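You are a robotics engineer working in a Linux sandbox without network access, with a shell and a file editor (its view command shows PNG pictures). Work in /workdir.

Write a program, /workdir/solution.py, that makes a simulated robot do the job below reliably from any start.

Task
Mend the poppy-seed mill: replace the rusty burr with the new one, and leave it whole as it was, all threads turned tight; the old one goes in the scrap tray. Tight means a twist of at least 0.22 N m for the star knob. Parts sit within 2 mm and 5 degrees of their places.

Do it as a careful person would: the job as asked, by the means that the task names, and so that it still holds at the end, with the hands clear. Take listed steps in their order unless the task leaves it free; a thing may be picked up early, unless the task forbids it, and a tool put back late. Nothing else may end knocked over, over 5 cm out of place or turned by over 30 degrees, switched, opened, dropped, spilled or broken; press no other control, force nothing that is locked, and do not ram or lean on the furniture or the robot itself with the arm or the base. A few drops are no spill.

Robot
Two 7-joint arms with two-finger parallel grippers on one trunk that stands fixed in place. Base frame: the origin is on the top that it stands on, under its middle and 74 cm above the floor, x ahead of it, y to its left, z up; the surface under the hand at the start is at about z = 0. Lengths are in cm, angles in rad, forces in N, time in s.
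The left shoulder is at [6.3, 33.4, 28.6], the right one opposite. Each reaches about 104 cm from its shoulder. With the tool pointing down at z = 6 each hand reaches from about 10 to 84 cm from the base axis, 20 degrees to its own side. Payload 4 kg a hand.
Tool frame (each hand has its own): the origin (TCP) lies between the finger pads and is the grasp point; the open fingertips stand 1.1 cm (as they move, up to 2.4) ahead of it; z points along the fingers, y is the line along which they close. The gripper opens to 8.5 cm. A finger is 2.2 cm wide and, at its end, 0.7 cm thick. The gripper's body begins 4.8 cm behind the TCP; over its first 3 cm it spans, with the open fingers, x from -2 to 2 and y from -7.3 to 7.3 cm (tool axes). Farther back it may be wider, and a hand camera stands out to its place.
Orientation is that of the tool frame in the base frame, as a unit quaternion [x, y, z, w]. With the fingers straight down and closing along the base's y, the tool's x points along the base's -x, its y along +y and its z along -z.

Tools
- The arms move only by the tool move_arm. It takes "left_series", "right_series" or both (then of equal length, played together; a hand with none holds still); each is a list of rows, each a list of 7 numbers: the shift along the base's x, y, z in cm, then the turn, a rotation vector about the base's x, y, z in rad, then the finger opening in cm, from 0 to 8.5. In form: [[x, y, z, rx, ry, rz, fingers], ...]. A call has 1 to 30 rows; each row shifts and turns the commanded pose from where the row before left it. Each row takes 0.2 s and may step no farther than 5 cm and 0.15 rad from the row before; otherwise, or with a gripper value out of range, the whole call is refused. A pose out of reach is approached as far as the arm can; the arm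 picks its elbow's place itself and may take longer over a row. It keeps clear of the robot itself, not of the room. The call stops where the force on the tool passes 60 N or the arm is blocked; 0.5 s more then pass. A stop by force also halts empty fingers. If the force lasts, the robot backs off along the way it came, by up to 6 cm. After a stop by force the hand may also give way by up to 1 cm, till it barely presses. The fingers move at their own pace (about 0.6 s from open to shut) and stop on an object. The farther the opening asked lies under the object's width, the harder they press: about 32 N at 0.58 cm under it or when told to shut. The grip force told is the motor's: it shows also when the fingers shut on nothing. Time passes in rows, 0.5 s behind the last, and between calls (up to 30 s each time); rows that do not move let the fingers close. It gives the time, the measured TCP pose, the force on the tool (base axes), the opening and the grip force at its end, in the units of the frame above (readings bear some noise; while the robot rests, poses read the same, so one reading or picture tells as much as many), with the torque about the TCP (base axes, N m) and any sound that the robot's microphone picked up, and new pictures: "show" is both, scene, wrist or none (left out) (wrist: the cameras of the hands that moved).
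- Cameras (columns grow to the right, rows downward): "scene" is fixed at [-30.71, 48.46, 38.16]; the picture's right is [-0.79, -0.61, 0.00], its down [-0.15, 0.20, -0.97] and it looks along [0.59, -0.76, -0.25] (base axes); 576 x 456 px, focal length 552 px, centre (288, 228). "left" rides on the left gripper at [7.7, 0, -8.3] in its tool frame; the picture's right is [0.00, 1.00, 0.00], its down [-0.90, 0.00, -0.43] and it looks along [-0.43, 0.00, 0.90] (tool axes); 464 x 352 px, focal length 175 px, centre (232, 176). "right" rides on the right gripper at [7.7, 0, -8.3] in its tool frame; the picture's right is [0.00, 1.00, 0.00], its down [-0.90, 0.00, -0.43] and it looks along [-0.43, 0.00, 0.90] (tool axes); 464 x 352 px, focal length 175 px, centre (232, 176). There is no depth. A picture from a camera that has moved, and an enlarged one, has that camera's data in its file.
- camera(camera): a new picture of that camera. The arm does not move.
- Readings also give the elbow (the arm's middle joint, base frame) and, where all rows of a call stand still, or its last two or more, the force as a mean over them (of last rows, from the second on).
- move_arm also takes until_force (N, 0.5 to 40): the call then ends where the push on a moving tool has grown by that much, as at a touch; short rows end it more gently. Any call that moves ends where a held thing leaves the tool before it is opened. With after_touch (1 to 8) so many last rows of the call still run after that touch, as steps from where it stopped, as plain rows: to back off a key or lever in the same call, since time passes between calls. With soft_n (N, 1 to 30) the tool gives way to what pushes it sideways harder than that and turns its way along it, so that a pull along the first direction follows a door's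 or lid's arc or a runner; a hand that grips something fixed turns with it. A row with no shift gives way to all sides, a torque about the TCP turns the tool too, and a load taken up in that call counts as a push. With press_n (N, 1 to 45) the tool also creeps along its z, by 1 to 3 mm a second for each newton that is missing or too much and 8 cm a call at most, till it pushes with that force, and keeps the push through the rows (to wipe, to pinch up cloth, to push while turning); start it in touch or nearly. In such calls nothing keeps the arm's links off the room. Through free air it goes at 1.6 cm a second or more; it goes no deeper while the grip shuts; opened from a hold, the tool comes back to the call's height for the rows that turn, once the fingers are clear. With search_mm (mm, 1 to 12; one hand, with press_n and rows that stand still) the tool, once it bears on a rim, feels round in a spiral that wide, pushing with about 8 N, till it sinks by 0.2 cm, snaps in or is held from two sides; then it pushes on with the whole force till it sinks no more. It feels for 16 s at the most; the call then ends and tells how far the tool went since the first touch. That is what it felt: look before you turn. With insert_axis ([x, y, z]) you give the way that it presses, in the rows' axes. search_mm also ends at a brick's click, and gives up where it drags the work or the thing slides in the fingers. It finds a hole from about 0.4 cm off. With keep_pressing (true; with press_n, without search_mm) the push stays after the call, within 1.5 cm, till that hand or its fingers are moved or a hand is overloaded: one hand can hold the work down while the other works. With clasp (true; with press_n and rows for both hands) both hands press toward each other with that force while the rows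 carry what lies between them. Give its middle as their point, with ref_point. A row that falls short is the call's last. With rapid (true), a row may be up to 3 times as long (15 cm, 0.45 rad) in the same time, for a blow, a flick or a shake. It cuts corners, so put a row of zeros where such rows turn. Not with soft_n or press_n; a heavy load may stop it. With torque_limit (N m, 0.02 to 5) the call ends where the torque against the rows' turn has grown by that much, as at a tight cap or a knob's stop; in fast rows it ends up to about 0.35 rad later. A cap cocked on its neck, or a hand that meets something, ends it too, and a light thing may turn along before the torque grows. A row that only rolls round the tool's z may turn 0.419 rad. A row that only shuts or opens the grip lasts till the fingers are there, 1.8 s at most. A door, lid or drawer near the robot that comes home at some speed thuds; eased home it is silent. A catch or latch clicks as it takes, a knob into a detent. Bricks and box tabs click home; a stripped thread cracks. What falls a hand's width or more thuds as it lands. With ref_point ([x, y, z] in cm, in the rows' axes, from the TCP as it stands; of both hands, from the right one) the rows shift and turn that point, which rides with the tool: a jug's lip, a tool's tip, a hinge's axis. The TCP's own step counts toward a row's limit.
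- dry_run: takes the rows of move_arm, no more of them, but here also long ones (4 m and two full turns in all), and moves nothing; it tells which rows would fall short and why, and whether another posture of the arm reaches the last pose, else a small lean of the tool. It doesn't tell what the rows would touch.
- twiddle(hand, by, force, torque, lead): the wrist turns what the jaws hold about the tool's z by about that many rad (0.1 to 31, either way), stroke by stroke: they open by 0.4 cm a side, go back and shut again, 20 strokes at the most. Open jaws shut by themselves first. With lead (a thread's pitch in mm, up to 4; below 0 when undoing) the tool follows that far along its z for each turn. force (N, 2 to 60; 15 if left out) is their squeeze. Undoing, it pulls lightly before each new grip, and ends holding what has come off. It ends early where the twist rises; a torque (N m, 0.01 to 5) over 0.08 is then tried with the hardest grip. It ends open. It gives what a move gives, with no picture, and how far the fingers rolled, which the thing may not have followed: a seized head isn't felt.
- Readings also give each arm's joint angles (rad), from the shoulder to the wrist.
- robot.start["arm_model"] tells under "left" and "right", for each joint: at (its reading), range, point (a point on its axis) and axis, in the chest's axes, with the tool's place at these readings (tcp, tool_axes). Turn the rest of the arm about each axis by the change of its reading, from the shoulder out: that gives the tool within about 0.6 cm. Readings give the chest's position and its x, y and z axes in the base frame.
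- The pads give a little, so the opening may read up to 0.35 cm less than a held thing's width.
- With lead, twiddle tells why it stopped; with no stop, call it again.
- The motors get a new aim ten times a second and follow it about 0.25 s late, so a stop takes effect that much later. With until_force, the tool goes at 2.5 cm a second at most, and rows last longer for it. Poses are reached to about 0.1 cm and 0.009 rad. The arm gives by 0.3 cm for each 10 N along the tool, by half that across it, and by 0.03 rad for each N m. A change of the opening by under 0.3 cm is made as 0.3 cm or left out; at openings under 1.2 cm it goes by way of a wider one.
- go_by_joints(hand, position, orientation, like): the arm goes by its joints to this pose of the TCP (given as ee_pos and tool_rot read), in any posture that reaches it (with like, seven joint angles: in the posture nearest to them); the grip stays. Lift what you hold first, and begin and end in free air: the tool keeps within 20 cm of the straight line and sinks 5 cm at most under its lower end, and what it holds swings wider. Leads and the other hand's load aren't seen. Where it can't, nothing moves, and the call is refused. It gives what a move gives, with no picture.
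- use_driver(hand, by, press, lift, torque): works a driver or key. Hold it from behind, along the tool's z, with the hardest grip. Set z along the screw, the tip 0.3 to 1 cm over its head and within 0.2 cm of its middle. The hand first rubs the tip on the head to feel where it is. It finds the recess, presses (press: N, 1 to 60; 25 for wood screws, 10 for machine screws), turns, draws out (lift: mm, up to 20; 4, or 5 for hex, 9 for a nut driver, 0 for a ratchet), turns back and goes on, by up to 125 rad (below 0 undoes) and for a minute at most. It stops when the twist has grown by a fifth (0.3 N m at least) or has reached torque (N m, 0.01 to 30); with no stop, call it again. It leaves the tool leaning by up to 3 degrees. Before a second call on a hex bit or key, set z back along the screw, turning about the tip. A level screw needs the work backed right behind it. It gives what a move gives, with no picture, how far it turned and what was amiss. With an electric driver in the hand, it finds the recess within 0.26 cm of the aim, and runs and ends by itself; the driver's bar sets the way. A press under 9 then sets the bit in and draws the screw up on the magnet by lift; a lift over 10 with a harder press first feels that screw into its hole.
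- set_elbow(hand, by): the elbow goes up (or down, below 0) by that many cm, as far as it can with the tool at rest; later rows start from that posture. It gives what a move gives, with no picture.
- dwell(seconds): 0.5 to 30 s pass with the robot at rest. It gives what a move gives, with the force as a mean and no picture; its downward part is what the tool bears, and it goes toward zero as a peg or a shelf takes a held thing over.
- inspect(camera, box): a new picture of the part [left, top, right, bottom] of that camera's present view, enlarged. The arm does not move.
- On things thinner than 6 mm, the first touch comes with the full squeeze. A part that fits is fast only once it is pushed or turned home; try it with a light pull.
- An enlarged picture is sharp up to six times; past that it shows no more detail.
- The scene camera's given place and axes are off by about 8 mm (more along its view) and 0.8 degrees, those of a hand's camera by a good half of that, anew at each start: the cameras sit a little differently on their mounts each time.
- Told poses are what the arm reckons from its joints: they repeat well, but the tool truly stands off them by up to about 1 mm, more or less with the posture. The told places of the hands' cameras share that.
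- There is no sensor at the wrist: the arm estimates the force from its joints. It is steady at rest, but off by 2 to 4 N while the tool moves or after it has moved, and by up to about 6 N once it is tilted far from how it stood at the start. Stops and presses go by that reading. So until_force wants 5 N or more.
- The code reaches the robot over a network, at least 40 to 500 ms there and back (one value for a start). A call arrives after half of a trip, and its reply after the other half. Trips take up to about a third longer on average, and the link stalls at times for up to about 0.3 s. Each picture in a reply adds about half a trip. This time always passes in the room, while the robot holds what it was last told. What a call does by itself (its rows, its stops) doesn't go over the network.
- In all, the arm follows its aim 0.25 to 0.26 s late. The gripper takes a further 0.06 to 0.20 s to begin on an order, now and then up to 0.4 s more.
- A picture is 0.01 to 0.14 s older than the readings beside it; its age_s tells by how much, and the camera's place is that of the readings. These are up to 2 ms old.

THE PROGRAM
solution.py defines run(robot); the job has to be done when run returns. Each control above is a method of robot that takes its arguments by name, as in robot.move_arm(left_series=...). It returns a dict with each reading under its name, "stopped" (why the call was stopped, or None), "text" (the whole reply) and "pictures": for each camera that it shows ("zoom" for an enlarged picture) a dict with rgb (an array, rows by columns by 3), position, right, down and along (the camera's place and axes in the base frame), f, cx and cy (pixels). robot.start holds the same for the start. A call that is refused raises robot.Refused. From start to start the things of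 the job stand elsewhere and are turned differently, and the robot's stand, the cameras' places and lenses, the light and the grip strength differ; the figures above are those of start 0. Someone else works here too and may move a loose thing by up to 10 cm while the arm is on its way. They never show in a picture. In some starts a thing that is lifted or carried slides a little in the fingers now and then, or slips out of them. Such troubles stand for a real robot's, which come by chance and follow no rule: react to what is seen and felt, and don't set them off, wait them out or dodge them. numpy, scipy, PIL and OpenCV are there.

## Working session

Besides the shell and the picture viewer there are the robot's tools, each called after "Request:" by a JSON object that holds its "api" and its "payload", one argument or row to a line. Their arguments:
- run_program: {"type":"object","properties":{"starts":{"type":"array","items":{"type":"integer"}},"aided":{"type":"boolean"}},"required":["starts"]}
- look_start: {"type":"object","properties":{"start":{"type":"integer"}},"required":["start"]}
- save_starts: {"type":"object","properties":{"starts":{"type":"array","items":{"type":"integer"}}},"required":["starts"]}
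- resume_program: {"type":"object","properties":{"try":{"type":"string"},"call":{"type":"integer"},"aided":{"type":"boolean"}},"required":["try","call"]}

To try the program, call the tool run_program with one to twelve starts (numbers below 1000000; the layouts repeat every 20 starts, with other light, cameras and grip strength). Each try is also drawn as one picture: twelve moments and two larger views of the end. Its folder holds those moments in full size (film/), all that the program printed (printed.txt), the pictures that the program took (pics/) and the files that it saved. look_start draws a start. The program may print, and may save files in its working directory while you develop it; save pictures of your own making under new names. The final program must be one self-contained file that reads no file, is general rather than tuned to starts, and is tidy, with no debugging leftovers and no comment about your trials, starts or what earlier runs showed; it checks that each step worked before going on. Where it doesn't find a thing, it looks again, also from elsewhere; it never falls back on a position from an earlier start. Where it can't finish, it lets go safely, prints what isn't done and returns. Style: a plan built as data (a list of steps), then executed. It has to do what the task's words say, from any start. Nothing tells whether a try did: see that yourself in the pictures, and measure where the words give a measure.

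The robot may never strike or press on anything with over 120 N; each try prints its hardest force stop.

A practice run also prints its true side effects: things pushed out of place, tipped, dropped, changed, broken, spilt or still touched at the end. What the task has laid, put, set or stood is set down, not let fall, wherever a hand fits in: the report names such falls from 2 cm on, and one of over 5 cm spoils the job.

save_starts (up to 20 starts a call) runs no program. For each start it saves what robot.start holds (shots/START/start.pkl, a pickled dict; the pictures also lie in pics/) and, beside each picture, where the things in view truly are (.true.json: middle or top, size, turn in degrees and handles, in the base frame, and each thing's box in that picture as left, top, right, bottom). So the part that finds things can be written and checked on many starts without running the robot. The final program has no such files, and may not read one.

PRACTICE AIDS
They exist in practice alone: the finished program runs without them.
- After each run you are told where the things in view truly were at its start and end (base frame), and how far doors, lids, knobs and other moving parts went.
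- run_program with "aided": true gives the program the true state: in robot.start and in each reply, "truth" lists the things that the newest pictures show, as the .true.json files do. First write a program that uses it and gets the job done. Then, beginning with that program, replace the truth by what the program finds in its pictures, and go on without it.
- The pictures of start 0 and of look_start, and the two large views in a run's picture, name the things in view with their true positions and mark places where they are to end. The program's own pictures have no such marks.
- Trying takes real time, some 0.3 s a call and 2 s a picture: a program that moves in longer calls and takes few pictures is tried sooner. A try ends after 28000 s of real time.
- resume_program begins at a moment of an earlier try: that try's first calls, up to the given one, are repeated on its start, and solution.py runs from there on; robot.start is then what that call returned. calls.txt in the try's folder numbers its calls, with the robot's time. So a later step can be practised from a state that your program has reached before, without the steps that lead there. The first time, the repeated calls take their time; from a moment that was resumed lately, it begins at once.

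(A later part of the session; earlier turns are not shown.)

Request:
{"api": "run_program", "payload": {
  "starts": [0,20,21,22],
  "aided": true
}}

```text
start 0: the program ran to its end; ended at 37 s after 23 calls; force stops 0; side effects: none; picture: runs/012_start0/film.png
truly, at the start (base frame, cm): poppy-seed mill base middle [32.5, -15.8, 8.9], turned -94.0 degrees; new burr middle [17.4, -24.9, 1.4], turned -127.0 degrees; hopper with crank middle [33.9, -18.0, 13.0], turned -59.0 degrees; brass collar middle [32.5, -15.8, 16.4], turned -94.0 degrees; star knob middle [32.5, -15.8, 18.2], turned -94.0 degrees; rusty burr middle [32.5, -15.8, 8.6], turned -94.0 degrees; scrap top [23.7, 5.1, 0.4], turned -65.0 degrees; leaflet middle [58.1, -31.1, 13.3], turned -84.0 degrees
truly, at the end (base frame, cm): poppy-seed mill base middle [32.5, -15.8, 8.9], turned -94.0 degrees; new burr middle [19.2, -26.0, 1.4], turned -127.0 degrees; hopper with crank middle [33.9, -18.0, 13.0], turned -59.0 degrees; brass collar middle [32.5, -15.8, 16.4], turned -94.0 degrees; star knob middle [32.5, -15.8, 18.2], turned -94.0 degrees; rusty burr middle [32.5, -15.8, 8.6], turned -94.0 degrees; scrap top [23.7, 5.1, 0.4], turned -65.0 degrees; scrap tray middle [23.7, 5.1, 1.1], turned -65.0 degrees; leaflet middle [58.1, -31.1, 13.3], turned -84.0 degrees
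route left 0.09 270.0
  #1 3.8 move l  -> [24.0, 21.01, 38.02] F[0.5, 0.5, 0.8] Tz0.1 w8.51/0 q[0.5, -0.3, 0.2, 1.9, -0.2, 1.5, 1.2]  
route right 0.28 90.0
  #2 10.6 move r  -> [28.03, -27.53, 38.45] F[-2.5, 0.7, 1.1] Tz-0.07 w8.51/0 q[0.8, -0.4, 0.4, 1.9, 0.1, 1.4, 0.1]  
  #3 13.0 move r  -> [23.83, -20.82, 38.01] F[-2.6, 1.2, 0.6] Tz-0.04 w8.51/0 q[1.2, -0.4, 0.6, 1.9, 0.0, 1.4, 0.8]  
route right 0.13 0.0
  #12 18.3 move r  -> [31.88, -44.97, 40.0] F[-1.0, 1.6, -0.2] Tz0.05 w8.51/0 q[0.7, -0.2, 0.9, 1.6, 0.1, 1.6, 0.2]  
route left 0.32 -90.0
  #13 24.9 move l  -> [17.37, -24.48, 8.36] F[1.1, 1.6, -0.8] Tz0.0 w7.72/0 q[1.0, 0.7, -0.4, 2.0, -0.1, -0.3, 0.5]  
  #15 26.6 move l  -> [17.41, -24.47, 3.35] F[0.1, 0.4, -1.4] Tz0.24 w7.72/0 q[1.0, 0.9, -0.4, 2.1, -0.1, -0.4, 0.5]  
  #16 27.4 move l  -> [17.44, -24.48, 2.43] F[1.0, 0.6, -0.9] Tz0.12 w7.72/0 q[1.0, 0.9, -0.4, 2.0, -0.0, -0.4, 0.5]  
  #17 29.4 move l  -> [17.42, -24.46, 2.42] F[1.2, 1.8, 0.1] Tz0.09 w5.56/32 q[1.0, 0.9, -0.4, 2.0, -0.1, -0.4, 0.5]  
IH grip  [-0.02 -0.01 -0.05] 0 5.56 2.4
  #18 30.2 move l  -> [17.42, -24.4, 4.37] F[-0.6, 1.9, -5.7] Tz0.22 w5.56/32 q[1.0, 0.9, -0.4, 2.1, -0.1, -0.4, 0.5]  
IH (0, 0, 2)  [-0.02 -0.08 -0.09] 0 5.56 4.4
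  #19 31.0 move l  -> [17.44, -24.47, 6.41] F[0.3, 0.7, -4.7] Tz0.13 w5.56/32 q[1.0, 0.8, -0.4, 2.1, -0.1, -0.3, 0.5]  
IH (0, 0, 2)  [-0.04 -0.01 -0.03] 0 5.56 6.4
  #20 31.9 move l  -> [17.47, -24.34, 8.37] F[0.5, 0.7, -6.5] Tz0.08 w5.56/32 q[1.0, 0.7, -0.4, 2.0, -0.1, -0.3, 0.5]  
IH (0, 0, 2)  [ 0.03 -0.04  0.01] 0 5.56 8.4
  #21 32.9 move l  -> [17.5, -24.42, 12.41] F[0.8, 0.1, -5.8] Tz0.04 w5.56/32 q[1.0, 0.6, -0.4, 2.0, -0.1, -0.2, 0.5]  
IH (0, 0, 4)  [ 0.   -0.06 -0.03] 0 5.56 12.4
  #22 34.2 move l  -> [17.46, -24.52, 16.48] F[1.3, 1.6, -2.6] Tz-0.01 w0.0/25 q[1.0, 0.6, -0.4, 2.0, -0.1, -0.1, 0.4] stopped in row 2 (left hand): the held thing left the tool; the commanded pose is now the measured one {'heard': 'thud'}
IH (0, 0, 4)  [  1.75  -1.06 -14.1 ] 0 0.0 16.5
  #23 36.8 dwel r {'seconds': 2} -> [31.87, -44.93, 40.01] F[-0.8, 1.8, -0.5] Tz0.05 w8.51/0 q[0.7, -0.2, 0.9, 1.7, 0.1, 1.6, 0.2]  
{'name': 'new burr', 'centre': [19.2, -26.0, 1.4], 'size': [5.6, 5.5, 2.8], 'yaw': -127.0, 'tilt': 0, 'foot_top_z': [0.0, 2.8]}

start 20: the program ran to its end; ended at 66 s after 58 calls; force stops 0; side effects: none; picture: runs/012_start20/film.png
truly, at the start (base frame, cm): poppy-seed mill base middle [32.5, -15.8, 8.9], turned -94.0 degrees; new burr middle [17.4, -24.9, 1.4], turned -127.0 degrees; hopper with crank middle [33.9, -18.0, 13.0], turned -59.0 degrees; brass collar middle [32.5, -15.8, 16.4], turned -94.0 degrees; star knob middle [32.5, -15.8, 18.2], turned -94.0 degrees; rusty burr middle [32.5, -15.8, 8.6], turned -94.0 degrees; scrap top [23.7, 5.1, 0.4], turned -65.0 degrees; leaflet middle [58.2, -31.1, 13.3], turned -84.0 degrees
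truly, at the end (base frame, cm): poppy-seed mill base middle [32.5, -15.8, 8.9], turned -94.0 degrees; new burr middle [17.4, -25.0, 1.4], turned -127.0 degrees; hopper with crank middle [33.9, -18.0, 13.0], turned -59.0 degrees; brass collar middle [32.5, -15.8, 16.4], turned -94.0 degrees; star knob middle [32.5, -15.8, 18.2], turned -94.0 degrees; rusty burr middle [32.5, -15.8, 8.6], turned -94.0 degrees; scrap top [23.7, 5.1, 0.4], turned -65.0 degrees; scrap tray middle [23.7, 5.1, 1.1], turned -65.0 degrees; leaflet middle [58.2, -31.1, 13.3], turned -84.0 degrees
3 -0.04 -0.06] 0 5.6 8.4
  #44 50.5 move l  -> [17.23, -24.55, 12.36] F[1.5, 0.5, -4.8] Tz-0.31 w5.6/34 q[1.3, 0.6, -0.2, 2.1, -0.6, -0.3, 0.6]  
IH (0, 0, 4)  [-0.05 -0.03  0.01] 0 5.6 12.4
  #45 51.6 move l  -> [17.23, -24.5, 16.33] F[1.1, -0.8, -4.1] Tz-0.22 w5.6/34 q[1.4, 0.5, -0.0, 2.0, -0.7, -0.1, 0.6]  
IH (0, 0, 4)  [-0.05  0.01  0.04] 0 5.6 16.3
  #46 52.6 move l  -> [17.22, -24.51, 20.33] F[1.9, -0.5, -4.5] Tz-0.25 w5.6/35 q[1.6, 0.4, 0.2, 2.0, -0.8, 0.0, 0.6]  
IH (0, 0, 4)  [0.07 0.02 0.04] 0 5.6 20.3
  #47 53.5 move l  -> [17.23, -24.45, 24.38] F[-0.1, 0.1, -3.8] Tz-0.1 w5.6/35 q[1.8, 0.4, 0.5, 1.9, -0.7, 0.2, 0.6]  
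IH (0, 0, 4)  [ 0.06 -0.03 -0.01] 0 5.6 24.4
  #48 54.5 move l  -> [21.24, -24.55, 24.41] F[-0.4, 0.9, -4.9] Tz-0.06 w5.6/34 q[1.6, 0.4, 0.4, 1.9, -0.8, 0.2, 0.7]  
IH (4, 0, 0)  [ 0.05 -0.04 -0.04] 0 5.6 24.4
  #49 55.6 move l  -> [17.29, -24.53, 24.37] F[1.7, -0.1, -3.5] Tz-0.31 w5.6/35 q[1.8, 0.4, 0.5, 1.9, -0.7, 0.2, 0.6]  
IH (-4, 0, 0)  [-0.01 -0.06  0.  ] 0 5.6 24.4
  #50 56.7 move l  -> [21.28, -24.5, 24.37] F[1.7, 0.1, -4.8] Tz-0.16 w5.6/34 q[1.6, 0.4, 0.4, 1.9, -0.8, 0.2, 0.7]  
IH (4, 0, 0)  [0.   0.01 0.  ] 0 5.6 24.4
  #51 57.6 move l  -> [17.31, -24.49, 24.34] F[0.5, 0.0, -3.5] Tz-0.17 w5.6/35 q[1.8, 0.4, 0.5, 1.9, -0.7, 0.2, 0.6]  
IH (-4, 0, 0)  [-0.03  0.   -0.07] 0 5.6 24.3
  #52 58.8 move l  -> [17.28, -24.51, 18.97] F[0.0, 0.2, -3.8] Tz0.01 w5.6/35 q[1.5, 0.4, 0.1, 2.0, -0.8, -0.0, 0.7]  
IH (0, 0, -5.4)  [ 0.   -0.08  0.  ] 0 5.6 19.0
  #53 60.0 move l  -> [17.17, -24.56, 13.64] F[0.7, -1.3, -4.5] Tz0.02 w5.6/35 q[1.3, 0.6, -0.2, 2.0, -0.7, -0.3, 0.7]  
IH (0, 0, -5.4)  [ 0.01 -0.02  0.03] 0 5.6 13.6
  #54 61.1 move l  -> [17.26, -24.52, 8.13] F[1.9, -0.3, -3.3] Tz-0.26 w5.6/35 q[1.2, 0.7, -0.3, 2.1, -0.6, -0.4, 0.6]  
IH (0, 0, -5.4)  [ 0.02 -0.07  0.04] 0 5.6 8.1
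  #55 62.4 move l  -> [17.26, -24.5, 2.75] F[0.0, -0.3, -3.0] Tz-0.06 w5.6/34 q[1.2, 0.9, -0.3, 2.1, -0.5, -0.6, 0.5]  
IH (0, 0, -5.4)  [ 0.02 -0.09  0.02] 0 5.6 2.8
  #56 64.1 move l {'until_force': 6} -> [17.26, -24.57, 2.37] F[-0.2, -0.7, -2.5] Tz-0.07 w5.6/35 q[1.2, 0.9, -0.3, 2.1, -0.5, -0.6, 0.5] stopped in row 5 (left hand): the force on the tool changed by as much as was asked; the commanded pose now li 
  #57 65.2 move l  -> [17.26, -24.57, 2.38] F[-0.1, -0.8, 0.6] Tz-0.22 w7.71/0 q[1.2, 0.9, -0.3, 2.1, -0.5, -0.6, 0.5]  
  #58 66.2 move l  -> [17.24, -24.47, 8.35] F[0.8, 0.3, -0.4] Tz-0.2 w7.71/0 q[1.2, 0.7, -0.3, 2.1, -0.6, -0.4, 0.6]

start 21: the program ran to its end; ended at 75 s after 56 calls; force stops 0; side effects: none; picture: runs/012_start21/film.png
truly, at the start (base frame, cm): poppy-seed mill base middle [27.3, -9.5, 8.9], turned -125.0 degrees; new burr middle [11.3, -15.8, 1.4], turned 104.0 degrees; hopper with crank middle [27.3, -12.1, 13.0], turned -90.0 degrees; brass collar middle [27.3, -9.5, 16.4], turned -125.0 degrees; star knob middle [27.3, -9.5, 18.2], turned -125.0 degrees; rusty burr middle [27.2, -9.5, 8.6], turned -125.0 degrees; scrap top [31.8, 12.4, 0.4], turned -52.0 degrees; scrap tray middle [31.8, 12.4, 1.1], turned -52.0 degrees; leaflet middle [52.7, -38.6, 13.3], turned -84.0 degrees; red airlock cap middle [37.5, 31.0, 0.7], turned -90.0 degrees
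truly, at the end (base frame, cm): poppy-seed mill base middle [27.3, -9.5, 8.9], turned -125.0 degrees; new burr middle [11.0, -15.6, 1.4], turned 101.0 degrees; hopper with crank middle [27.3, -12.1, 13.0], turned -90.0 degrees; brass collar middle [27.3, -9.5, 16.4], turned -125.0 degrees; star knob middle [27.3, -9.5, 18.2], turned -125.0 degrees; rusty burr middle [27.2, -9.5, 8.6], turned -125.0 degrees; scrap tray middle [31.8, 12.4, 1.1], turned -52.0 degrees; leaflet middle [52.7, -38.6, 13.3], turned -84.0 degrees
.8, 0.5, -5.0] Tz-0.32 w5.59/45 q[0.5, 1.2, -1.2, 2.3, -0.8, -0.7, 1.7]  
IH (0, 0, 2)  [-0.06 -0.03  0.02] 0 5.59 6.4
  #44 58.2 move l  -> [11.32, -15.23, 8.42] F[0.7, 0.5, -4.0] Tz-0.25 w5.59/45 q[0.5, 1.1, -1.2, 2.3, -0.9, -0.7, 1.7]  
IH (0, 0, 2)  [-0.02 -0.07 -0.04] 0 5.59 8.4
  #45 59.4 move l  -> [11.36, -15.23, 12.41] F[1.2, 1.1, -5.5] Tz-0.25 w5.59/44 q[0.4, 1.0, -1.2, 2.3, -1.0, -0.5, 1.8]  
IH (0, 0, 4)  [-0.06 -0.07 -0.03] 0 5.59 12.4
  #46 60.6 move l  -> [11.38, -15.22, 16.4] F[1.5, 0.4, -5.7] Tz-0.24 w5.59/44 q[0.4, 0.8, -1.2, 2.2, -1.2, -0.4, 1.9]  
IH (0, 0, 4)  [-0.08 -0.08 -0.02] 0 5.59 16.4
  #47 61.8 move l  -> [11.39, -15.24, 20.4] F[0.9, 1.4, -4.5] Tz-0.23 w5.59/45 q[0.3, 0.7, -1.3, 2.2, -1.6, -0.3, 2.3]  
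IH (0, 0, 4)  [-0.09 -0.06 -0.02] 0 5.59 20.4
  #48 63.1 move l  -> [11.38, -15.24, 24.36] F[2.7, 1.1, -4.4] Tz-0.24 w5.59/44 q[0.2, 0.7, -1.5, 2.1, -1.9, -0.5, 2.5]  
IH (0, 0, 4)  [-0.08 -0.06  0.02] 0 5.59 24.4
  #49 64.3 move l  -> [15.41, -15.28, 24.38] F[1.3, 0.0, -4.9] Tz-0.18 w5.59/45 q[0.1, 0.8, -1.6, 2.1, -1.9, -0.5, 2.7]  
IH (4, 0, 0)  [-0.1  -0.12 -0.  ] 0 5.59 24.4
  #50 65.4 move l  -> [11.34, -15.17, 24.35] F[1.6, 0.8, -4.3] Tz-0.15 w5.59/44 q[0.2, 0.7, -1.5, 2.1, -1.9, -0.5, 2.5]  
IH (-4, 0, 0)  [-0.04 -0.03  0.03] 0 5.59 24.4
  #51 66.6 move l  -> [15.42, -15.26, 24.43] F[1.6, 1.5, -3.8] Tz-0.25 w5.59/44 q[0.1, 0.8, -1.6, 2.1, -1.9, -0.6, 2.7]  
IH (4, 0, 0)  [-0.12 -0.04  0.05] 0 5.59 24.4
  #52 67.8 move l  -> [11.37, -15.22, 24.35] F[1.3, -0.2, -4.4] Tz-0.18 w5.59/45 q[0.2, 0.7, -1.5, 2.1, -1.9, -0.5, 2.5]  
IH (-4, 0, 0)  [-0.06 -0.07  0.03] 0 5.59 24.4
  #53 69.1 move l  -> [11.38, -15.29, 18.93] F[1.4, 0.4, -4.1] Tz0.06 w5.59/45 q[0.3, 0.7, -1.3, 2.2, -1.4, -0.3, 2.1]  
IH (0, 0, -5.4)  [-0.07  0.01  0.04] 0 5.59 18.9
  #54 70.7 move l  -> [11.33, -15.28, 13.63] F[1.7, 0.2, -3.1] Tz-0.15 w5.59/45 q[0.4, 0.9, -1.3, 2.3, -1.1, -0.5, 1.8]  
IH (0, 0, -5.4)  [-0.02 -0.01 -0.05] 0 5.59 13.6
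  #55 72.4 move l  -> [11.36, -15.2, 8.18] F[1.1, 0.5, -1.2] Tz-0.13 w0.0/35 q[0.4, 1.1, -1.2, 2.3, -0.8, -0.7, 1.7] stopped in row 3 (left hand): the held thing left the tool; the commanded pose is now the measured one 
IH (0, 0, -5.4)  [-0.24  0.01 -5.81] 0 0.0 8.2
  #56 75.2 dwel r {'seconds': 2} -> [31.89, -45.07, 39.98] F[-0.3, -0.3, -1.4] Tz0.18 w8.51/0 q[0.7, -0.2, 0.9, 1.6, 0.1, 1.6, 0.8]  
{'name': 'new burr', 'centre': [11.0, -15.6, 1.4], 'size': [5.6, 5.5, 2.8], 'yaw': 101.0, 'tilt': 0, 'foot_top_z': [0.0, 2.8]}

start 22: the program ran to its end; ended at 62 s after 51 calls; force stops 0; side effects: none; picture: runs/012_start22/film.png
truly, at the start (base frame, cm): poppy-seed mill base middle [16.4, -9.9, 8.9], turned -75.0 degrees; new burr middle [36.6, -8.4, 1.4], turned 106.0 degrees; hopper with crank middle [18.4, -11.6, 13.0], turned -40.0 degrees; brass collar middle [16.4, -9.9, 16.4], turned -75.0 degrees; star knob middle [16.4, -9.9, 18.2], turned -75.0 degrees; rusty burr middle [16.4, -9.9, 8.6], turned -75.0 degrees; scrap top [29.6, 14.0, 0.4], turned -115.0 degrees; leaflet middle [55.4, -21.2, 13.3], turned -90.0 degrees
truly, at the end (base frame, cm): poppy-seed mill base middle [16.4, -9.9, 8.9], turned -75.0 degrees; new burr middle [40.6, -7.2, 1.4], turned 98.0 degrees; hopper with crank middle [18.4, -11.6, 13.0], turned -40.0 degrees; brass collar middle [16.4, -9.9, 16.4], turned -75.0 degrees; star knob middle [16.4, -9.9, 18.2], turned -75.0 degrees; rusty burr middle [16.4, -9.9, 8.6], turned -75.0 degrees; scrap top [29.6, 14.0, 0.4], turned -115.0 degrees; leaflet middle [55.4, -21.2, 13.3], turned -90.0 degrees; scrap tray middle [29.6, 14.0, 1.1], turned -115.0 degrees
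s much as was asked; the commanded pose now li 
  #36 44.1 move l  -> [36.3, -8.2, 2.39] F[0.7, -1.1, -0.9] Tz0.4 w7.73/0 q[0.9, 0.9, -0.4, 2.2, 2.3, 0.9, -2.7]  
  #37 45.1 move l  -> [36.3, -8.2, 8.4] F[1.2, 1.2, -2.1] Tz0.16 w7.73/0 q[0.9, 0.7, -0.4, 2.2, 2.1, 0.7, -2.6]  
route left 0.54 -30.0
  #38 47.0 move l  -> [36.17, -8.09, 8.38] F[1.6, 1.5, -3.5] Tz0.06 w7.73/0 q[0.9, 0.7, -0.4, 2.2, 2.1, 0.8, -2.6]  
  #40 48.6 move l  -> [36.21, -8.12, 3.34] F[1.3, 0.2, -2.4] Tz0.27 w7.73/0 q[0.9, 0.9, -0.4, 2.2, 2.2, 0.9, -2.7]  
  #41 49.4 move l  -> [36.2, -8.12, 2.39] F[1.1, 0.9, -2.4] Tz0.19 w7.73/0 q[0.9, 0.9, -0.4, 2.2, 2.2, 0.9, -2.7]  
  #42 51.1 move l  -> [36.2, -8.05, 2.4] F[1.3, 0.0, -2.5] Tz0.21 w5.61/42 q[0.9, 0.9, -0.4, 2.2, 2.2, 0.9, -2.7]  
IH grip  [ 0.13 -0.04 -0.02] 0 5.61 2.4
  #43 51.9 move l  -> [36.21, -8.04, 4.33] F[0.7, -1.1, -6.6] Tz0.33 w5.61/43 q[0.9, 0.8, -0.4, 2.2, 2.2, 0.8, -2.7]  
IH (0, 0, 2)  [ 0.13 -0.05  0.05] 0 5.61 4.3
  #44 52.7 move l  -> [36.23, -8.02, 6.37] F[1.2, 1.6, -6.0] Tz0.16 w5.61/43 q[0.9, 0.8, -0.4, 2.2, 2.1, 0.8, -2.7]  
IH (0, 0, 2)  [0.11 0.03 0.01] 0 5.61 6.4
  #45 53.5 move l  -> [36.17, -8.09, 8.37] F[0.7, 0.7, -4.9] Tz0.25 w5.61/42 q[0.9, 0.7, -0.4, 2.2, 2.1, 0.8, -2.6]  
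IH (0, 0, 2)  [0.07 0.   0.01] 0 5.61 8.4
  #46 54.5 move l  -> [36.19, -8.13, 12.45] F[1.1, -1.5, -7.0] Tz0.45 w5.61/42 q[0.9, 0.6, -0.4, 2.2, 1.9, 0.7, -2.4]  
IH (0, 0, 4)  [ 0.05 -0.06  0.03] 0 5.61 12.4
  #47 55.4 move l  -> [36.2, -8.13, 16.43] F[2.4, -1.0, -6.9] Tz0.28 w5.61/42 q[0.9, 0.5, -0.4, 2.2, 1.7, 0.6, -2.2]  
IH (0, 0, 4)  [ 0.14 -0.06  0.05] 0 5.61 16.4
  #48 56.5 move l  -> [36.23, -8.07, 20.43] F[0.0, -1.0, -3.8] Tz0.44 w5.61/42 q[0.9, 0.4, -0.4, 2.1, 1.5, 0.6, -2.0]  
IH (0, 0, 4)  [ 0.11 -0.02  0.05] 0 5.61 20.4
  #49 57.4 move l  -> [36.21, -8.1, 24.37] F[1.0, -0.4, -4.6] Tz0.2 w5.61/43 q[0.8, 0.3, -0.5, 2.1, 1.2, 0.6, -1.7]  
IH (0, 0, 4)  [0.13 0.01 0.01] 0 5.61 24.4
  #50 58.9 move l  -> [40.26, -8.1, 24.35] F[2.4, 1.8, -0.4] Tz0.1 w1.95/3 q[0.7, 0.3, -0.4, 2.0, 1.3, 0.5, -1.6] stopped in row 2 (left hand): the held thing left the tool; the commanded pose is now the measured one {'heard': 'thud'}
IH (4, 0, 0)  [-2.000e-02  1.110e+00 -2.197e+01] 0 1.95 24.4
  #51 61.5 dwel r {'seconds': 2} -> [32.07, -45.16, 40.03] F[0.4, 0.6, -1.1] Tz0.05 w8.53/0 q[0.6, -0.2, 0.9, 1.6, 0.1, 1.6, 0.3]  
{'name': 'new burr', 'centre': [40.6, -7.2, 1.4], 'size': [5.6, 5.5, 2.8], 'yaw': 98.0, 'tilt': 0, 'foot_top_z': [0.0, 2.8]}
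```

```bash
cd /workdir; wc -l my/src/* my/*.py; ls runs
```

```text
    9 my/src/00_head.py
  105 my/src/10_kin.py
  125 my/src/20_room.py
   94 my/src/30_arm.py
  205 my/aided_job.py
   26 my/dev.py
   20 my/exp_slip.py
   22 my/kin_test.py
   14 my/mont.py
   13 my/ov.py
   34 my/plan_test.py
   12 my/summ.py
   49 my/xlib.py
  728 total
002_start0
003_start0
004_start0
005_start0
006_start0
007_start0
008_start0
009_start0
010_start0
011_start0
011_start3
012_start0
012_start20
012_start21
012_start22
```

```bash
cd /workdir; cat my/src/00_head.py my/src/10_kin.py my/src/20_room.py my/src/30_arm.py
```

```text
"""Mends the poppy-seed mill: takes it apart, scraps the rusty burr, and builds it up with the new one."""
from dataclasses import dataclass, field

import cv2
import numpy as np
from scipy import ndimage
from scipy.optimize import least_squares
from scipy.spatial.transform import Rotation


# ---------------------------------------------------------------- geometry of the robot
# A pose is [x, y, z, heading, lean]: the hand camera stands on the heading's side of the
# tool, and the fingers point down, leaning toward the heading.

UP = np.array([0.0, 0.0, 1.0])
LINK_RADIUS = 5.0
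HAND_BALLS = np.array([  # tool x, y, z, radius
    [0, 0, -7, 3.2], [0, 5.2, -6, 2.2], [0, -5.2, -6, 2.2], [0, 0, -11, 4.3], [0, 0, -16, 4.8],
    [8.6, 0, -10, 3.0], [-4.6, 0, -12, 2.6], [5.2, 2.5, -18, 3.0], [5.2, -2.5, -18, 3.0]])
MAST_RODS = [((0, 0, 0), (0, 0, 6), 5.0), ((5.5, 0, 10), (-8, 0, 10), 3.3), ((1, 0, 10), (-14, 0, 75), 2.5)]


def tool_axes(poses):
    """Rotation matrices (tool to base) of poses."""
    heading, lean = poses[..., 3], poses[..., 4, None]
    ahead = np.stack([np.cos(heading), np.sin(heading), 0 * heading], -1)
    x = ahead * np.cos(lean) + UP * np.sin(lean)
    z = ahead * np.sin(lean) - UP * np.cos(lean)
    return np.stack([x, np.cross(z, x), z], -1)


def pose_at(place, heading, lean=0.0, point=(0, 0, 0)):
    """The pose(s) that bring a point of the tool frame to a place."""
    pose = np.stack(np.broadcast_arrays(*np.asarray(place, float).T, heading, lean), -1).astype(float)
    pose[..., :3] -= tool_axes(pose) @ np.asarray(point, float)
    return pose


def raised(pose, by):
    return pose + by * np.array([0, 0, 1.0, 0, 0])


def at_height(pose, z):
    pose = np.array(pose)
    pose[..., 2] = z
    return pose


def wrap(angle, period=2 * np.pi):
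    return (angle + period / 2) % period - period / 2


def unit(vector):
    return vector / np.linalg.norm(vector, axis=-1, keepdims=True)


def flat(heading):
    return np.array([np.cos(heading), np.sin(heading), 0.0])


def rod_balls(start, end, radius, count):
    """Balls (x, y, z, radius) strung between two points."""
    share = np.linspace(0, 1, count)[:, None]
    centres = np.asarray(start, float)[..., None, :] * (1 - share) + np.asarray(end, float)[..., None, :] * share
    return np.concatenate([centres, np.full(centres.shape[:-1] + (1,), radius)], -1)


class Chain:
    """Kinematics of one arm, for many postures at once."""

    def __init__(self, model, chest):
        self.zero = np.array(model["at"])
        self.low, self.high = np.array(model["range"]).T
        self.points = np.array(model["point"]) + chest
        self.axes = unit(np.array(model["axis"]))
        self.tcp = np.array(model["tcp"]) + chest
        self.tool = np.array(model["tool_axes"]).T
        self.skew = np.cross(np.eye(3), self.axes[:, None, :])

    def forward(self, joints):
        """TCP, tool axes, joint points and joint axes."""
        turn = np.tile(np.eye(3), (len(joints), 1, 1))
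        shift = np.zeros((len(joints), 3))
        points, axes = [], []
        for k, skew in enumerate(self.skew):
            points.append(turn @ self.points[k] + shift)
            axes.append(turn @ self.axes[k])
            angle = (joints[:, k] - self.zero[k])[:, None, None]
            turn = turn @ (np.eye(3) + np.sin(angle) * skew + (1 - np.cos(angle)) * (skew @ skew))
            shift = points[-1] - turn @ self.points[k]
        return turn @ self.tcp + shift, turn @ self.tool, np.stack(points, 1), np.stack(axes, 1)

    def step(self, joints, poses):
        """The least joint motion toward nearby poses, and how dexterous the arm is there."""
        goal = tool_axes(poses)
        for _ in range(2):
            tcp, tool, points, axes = self.forward(joints)
            error = np.concatenate([(poses[:, :3] - tcp) / 100, np.cross(tool, goal, axis=1).sum(2) / 2], 1)
            columns = np.concatenate([np.cross(axes, tcp[:, None] - points) / 100, axes], 2)
            gram = columns.transpose(0, 2, 1) @ columns + 1e-5 * np.eye(6)
            joints = joints + np.clip(columns @ np.linalg.solve(gram, error[..., None]), -0.5, 0.5)[..., 0]
        return joints, np.sqrt(np.linalg.det(gram))

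    def balls(self, joints, extra=()):
        """Balls that cover the arm beyond its shoulder, the hand, and `extra` balls of the tool frame."""
        tcp, tool, points, _ = self.forward(joints)
        hand = np.array([*HAND_BALLS, *extra])
        centres = tcp[:, None] + hand[:, :3] @ tool.transpose(0, 2, 1)
        radii = np.broadcast_to(hand[:, 3:], centres.shape[:2] + (1,))
        return np.concatenate([
            rod_balls(points[:, 2], points[:, 3], LINK_RADIUS, 4),
            rod_balls(points[:, 3], points[:, 5], LINK_RADIUS, 7),
            rod_balls(points[:, 5], points[:, 6], LINK_RADIUS, 4),
            np.concatenate([centres, radii], 2)], 1)

# ---------------------------------------------------------------- what stands in the way

ROOM_CORNER = np.array([-40, -75, 0])
ROOM_SHAPE = (125, 150, 60)  # cells of 1 cm


def floor_cells():
    """The x and y of every cell of the table."""
    return np.stack(np.meshgrid(*(np.arange(n) + c for n, c in zip(ROOM_SHAPE[:2], ROOM_CORNER)), indexing="ij"), -1)


class Room:
    """Clearances from a height map, from balls of the robot, and from the things of the job."""

    def __init__(self, heights, balls):
        levels = np.arange(ROOM_SHAPE[2])
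        taken = levels < heights[..., None]
        cells = floor_cells()
        for x, y, z, radius in balls:
            across = ((cells - (x, y)) ** 2).sum(-1)
            near = across < radius ** 2
            taken[near] |= across[near][:, None] + (levels - z) ** 2 < radius ** 2
        self.distance = ndimage.distance_transform_edt(~taken).astype(np.float32) - 0.5

    def clearance(self, balls, posts):
        """The least gap round each set of balls; posts are upright cylinders (x, y, radius, top)."""
        index = np.moveaxis(balls[..., :3] - ROOM_CORNER, -1, 0)
        gap = ndimage.map_coordinates(self.distance, index, order=1, mode="nearest")
        for x, y, radius, top in posts:
            out, over = np.hypot(balls[..., 0] - x, balls[..., 1] - y) - radius, balls[..., 2] - top
            gap = np.minimum(gap, np.hypot(np.maximum(out, 0), np.maximum(over, 0)))
        return (gap - balls[..., 3]).min(-1)


@dataclass
class Stop:
    """A place that a hand is to visit, with the choices that it has there."""

    poses: np.ndarray            # choice, step, pose; the first step is in free air
    posts: list                  # to keep clear of on the way there
    work_posts: list             # to keep clear of in the later steps
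    load: tuple = ()             # balls of what the hand carries on the way, in the tool frame
    extra_cost: np.ndarray = 0.0


@dataclass
class Route:
    cost: float
    way: np.ndarray              # poses that lead to the first stop
    choice: int
    joints: np.ndarray = field(repr=False, default=None)
    pose: np.ndarray = field(repr=False, default=None)


FINGER_BALLS = ((0, 3.5, 0.5, 2.0), (0, -3.5, 0.5, 2.0), (0, 0, 0, 2.0))


class Planner:
    """Rehearses the arm's motion through a list of stops and keeps the choices that go best."""

    BEAM = 10
    CRUISE_HEIGHTS = (0.0, 26.0, 36.0)

    def __init__(self, chain, room):
        self.chain, self.room = chain, room

    def best(self, joints, pose, stops):
        """The cheapest Route to the first stop from which the later ones can be reached, or None."""
        routes = [Route(0.0, None, None, joints, pose)]
        for stop in stops:
            routes = self.extend(routes, stop)
            if not routes:
                return None
        return routes[0]

    def extend(self, routes, stop):
        options, ways = [], []
        for route in routes:
            for choice, poses in enumerate(stop.poses):
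                short = wrap(poses[0, 3] - route.pose[3])
                lowest = max(route.pose[2], poses[0, 2])
                for turn in (short, short - np.copysign(2 * np.pi, short)):
                    steps = poses + [0, 0, 0, route.pose[3] + turn - poses[0, 3], 0]
                    for height in {max(lowest, h) for h in self.CRUISE_HEIGHTS}:
                        options.append((route, choice, 0.06 * abs(turn) + 0.02 * (height - lowest)))
                        ways.append([route.pose, at_height(route.pose, height), at_height(steps[0], height), *steps])
        ways = np.array(ways)
        extra = np.broadcast_to(stop.extra_cost, len(stop.poses))
        cost = np.array([route.cost + detour + extra[choice] for route, choice, detour in options])
        joints = np.array([route.joints for route, _, _ in options])
        for leg in range(ways.shape[1] - 1):
            alive = np.isfinite(cost)
            if not alive.any():
                return []
            posts, balls = (stop.posts, (*FINGER_BALLS, *stop.load)) if leg < 3 else (stop.work_posts, ())
            joints[alive], strain = self.rehearse(joints[alive], ways[alive, leg], ways[alive, leg + 1], posts, balls)
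            cost[alive] += strain
        kept = {}
        for k in np.argsort(cost)[:np.isfinite(cost).sum()]:
            route, choice, _ = options[k]
            first = (ways[k, 1:4], choice) if route.way is None else (route.way, route.choice)
            kept.setdefault((choice, round(ways[k, -1, 3], 1)), Route(cost[k], *first, joints[k], ways[k, -1]))
        return list(kept.values())[:self.BEAM]

    def rehearse(self, joints, start, end, posts, balls):
        """The postures after a straight leg, and its strain: infinite where it can't be done."""
        span = np.abs(end - start)
        count = int(np.ceil(max(np.linalg.norm(span[:, :3], axis=1).max() / 3.0, span[:, 3:].max() / 0.2)))
        strain = np.zeros(len(joints))
        first_margin, first_gap = self.slack(joints, posts, balls)
        for share in np.linspace(0, 1, count + 1)[1:]:
            before = joints
            joints, dexterity = self.chain.step(joints, start + share * (end - start))
            margin, gap = self.slack(joints, posts, balls)
            here = (np.maximum(1 - margin / 0.3, 0).max(1) ** 2 + np.maximum(1 - gap / 5, 0) ** 2
                    + np.maximum(1 - dexterity / 0.04, 0) ** 2)
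            barred = ((margin < np.minimum(0.04, first_margin - 0.03)).any(1) | (gap < np.minimum(0.5, first_gap - 0.3))
                      | (dexterity < 0.006) | (np.abs(joints - before).max(1) > 0.6))
            strain = np.where(barred, np.inf, np.maximum(strain, here))
        return joints, strain

    def slack(self, joints, posts, balls):
        margin = np.minimum(joints - self.chain.low, self.chain.high - joints)
        return margin, self.room.clearance(self.chain.balls(joints, balls), posts)

# ---------------------------------------------------------------- driving an arm

class Trouble(Exception):
    """A step didn't go as it should."""


class Arm:
    """One arm: its latest readings, the pose that it was last told, and its motions."""

    MAX_ROWS = 30
    OPEN = 8.5

    def __init__(self, robot, name):
        self.robot, self.name = robot, name
        self.chain = Chain(robot.start["arm_model"][name], np.array(robot.start["chest position"]))
        self.opening = self.OPEN
        self.note(robot.start)
        self.aim_place, self.aim_axes = self.place, self.axes

    def note(self, reply):
        self.joints = np.array(reply[f"{self.name}_joint angles"])
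        self.place = np.array(reply[f"{self.name}_ee_pos"])
        self.axes = Rotation.from_quat(reply[f"{self.name}_tool_rot"]).as_matrix()
        self.force = np.array(reply[f"{self.name}_ft_force"])
        self.width = reply[f"{self.name}_gripper_width"]
        self.squeeze = reply[f"{self.name}_finger_force"]
        self.stopped = reply["stopped"]

    def trust_readings(self, share):
        """Moves the estimate of the told pose toward the readings, so that errors don't add up."""
        self.aim_place = self.aim_place + share * (self.place - self.aim_place)
        turn = Rotation.from_matrix(self.axes @ self.aim_axes.T).as_rotvec()
        self.aim_axes = Rotation.from_rotvec(share * turn).as_matrix() @ self.aim_axes

    @property
    def pose(self):
        x, y, z = self.aim_axes.T
        return np.array([*self.aim_place, np.arctan2(y[0], -y[1]), np.arctan2(x[2], -z[2])])

    def follow(self, way, pace=3.0, turn_pace=0.13, **options):
        """Goes through poses whose headings run on from the present one; tells whether it got there."""
        poses = [self.pose]
        for goal in way:
            start = poses[-1]
            count = max(np.linalg.norm(goal[:3] - start[:3]) / pace, np.linalg.norm(goal[3:] - start[3:]) / turn_pace)
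            if count > 0.01 or len(poses) == 1:
                poses.extend(np.linspace(start, goal, max(1, int(np.ceil(count - 1e-6))) + 1)[1:])
        for first in range(1, len(poses), self.MAX_ROWS):
            if not self.play(np.array(poses[first:first + self.MAX_ROWS]), **options):
                return False
        return True

    def play(self, poses, **options):
        places = np.vstack([self.aim_place, poses[:, :3]])
        axes = np.concatenate([self.aim_axes[None], tool_axes(poses)])
        turns = Rotation.from_matrix(axes[1:] @ axes[:-1].transpose(0, 2, 1)).as_rotvec()
        rows = np.column_stack([np.diff(places, axis=0), turns, np.full(len(poses), self.opening)])
        self.note(self.robot.move_arm(**{f"{self.name}_series": rows.tolist()}, **options))
        self.aim_place, self.aim_axes = places[-1], axes[-1]
        if self.stopped or "press_n" in options:
            self.trust_readings(1.0)
        elif np.linalg.norm(self.place - self.aim_place) > 1.0:
            self.trust_readings(1.0)
            self.stopped = "it fell short"
        return not self.stopped

    def move_to(self, pose, **options):
        heading = self.pose[3]
        return self.follow([np.array([*pose[:3], heading + wrap(pose[3] - heading), pose[4]])], **options)

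    def rise(self, by, **options):
        return self.follow([raised(self.pose, by)], **options)

    def settle_at(self, pose, within=0.05):
        """Goes to a nearby pose in free air, and corrects what the readings show to be left."""
        arrived = self.move_to(pose, pace=1.0)
        for _ in range(3):
            if not arrived or np.linalg.norm((self.place - pose[:3]) * (1, 1, 0.5)) < within:
                break
            self.trust_readings(0.6)
            arrived = self.move_to(pose)
        return arrived

    def set_fingers(self, opening):
        self.opening = opening
        self.note(self.robot.move_arm(**{f"{self.name}_series": [[0, 0, 0, 0, 0, 0, opening]]}))

    def twiddle(self, **options):
        reply = self.robot.twiddle(hand=self.name, **options)
        self.note(reply)
        self.trust_readings(1.0)
        self.opening = 0.0 if self.squeeze > 5 else self.width
        return reply
```

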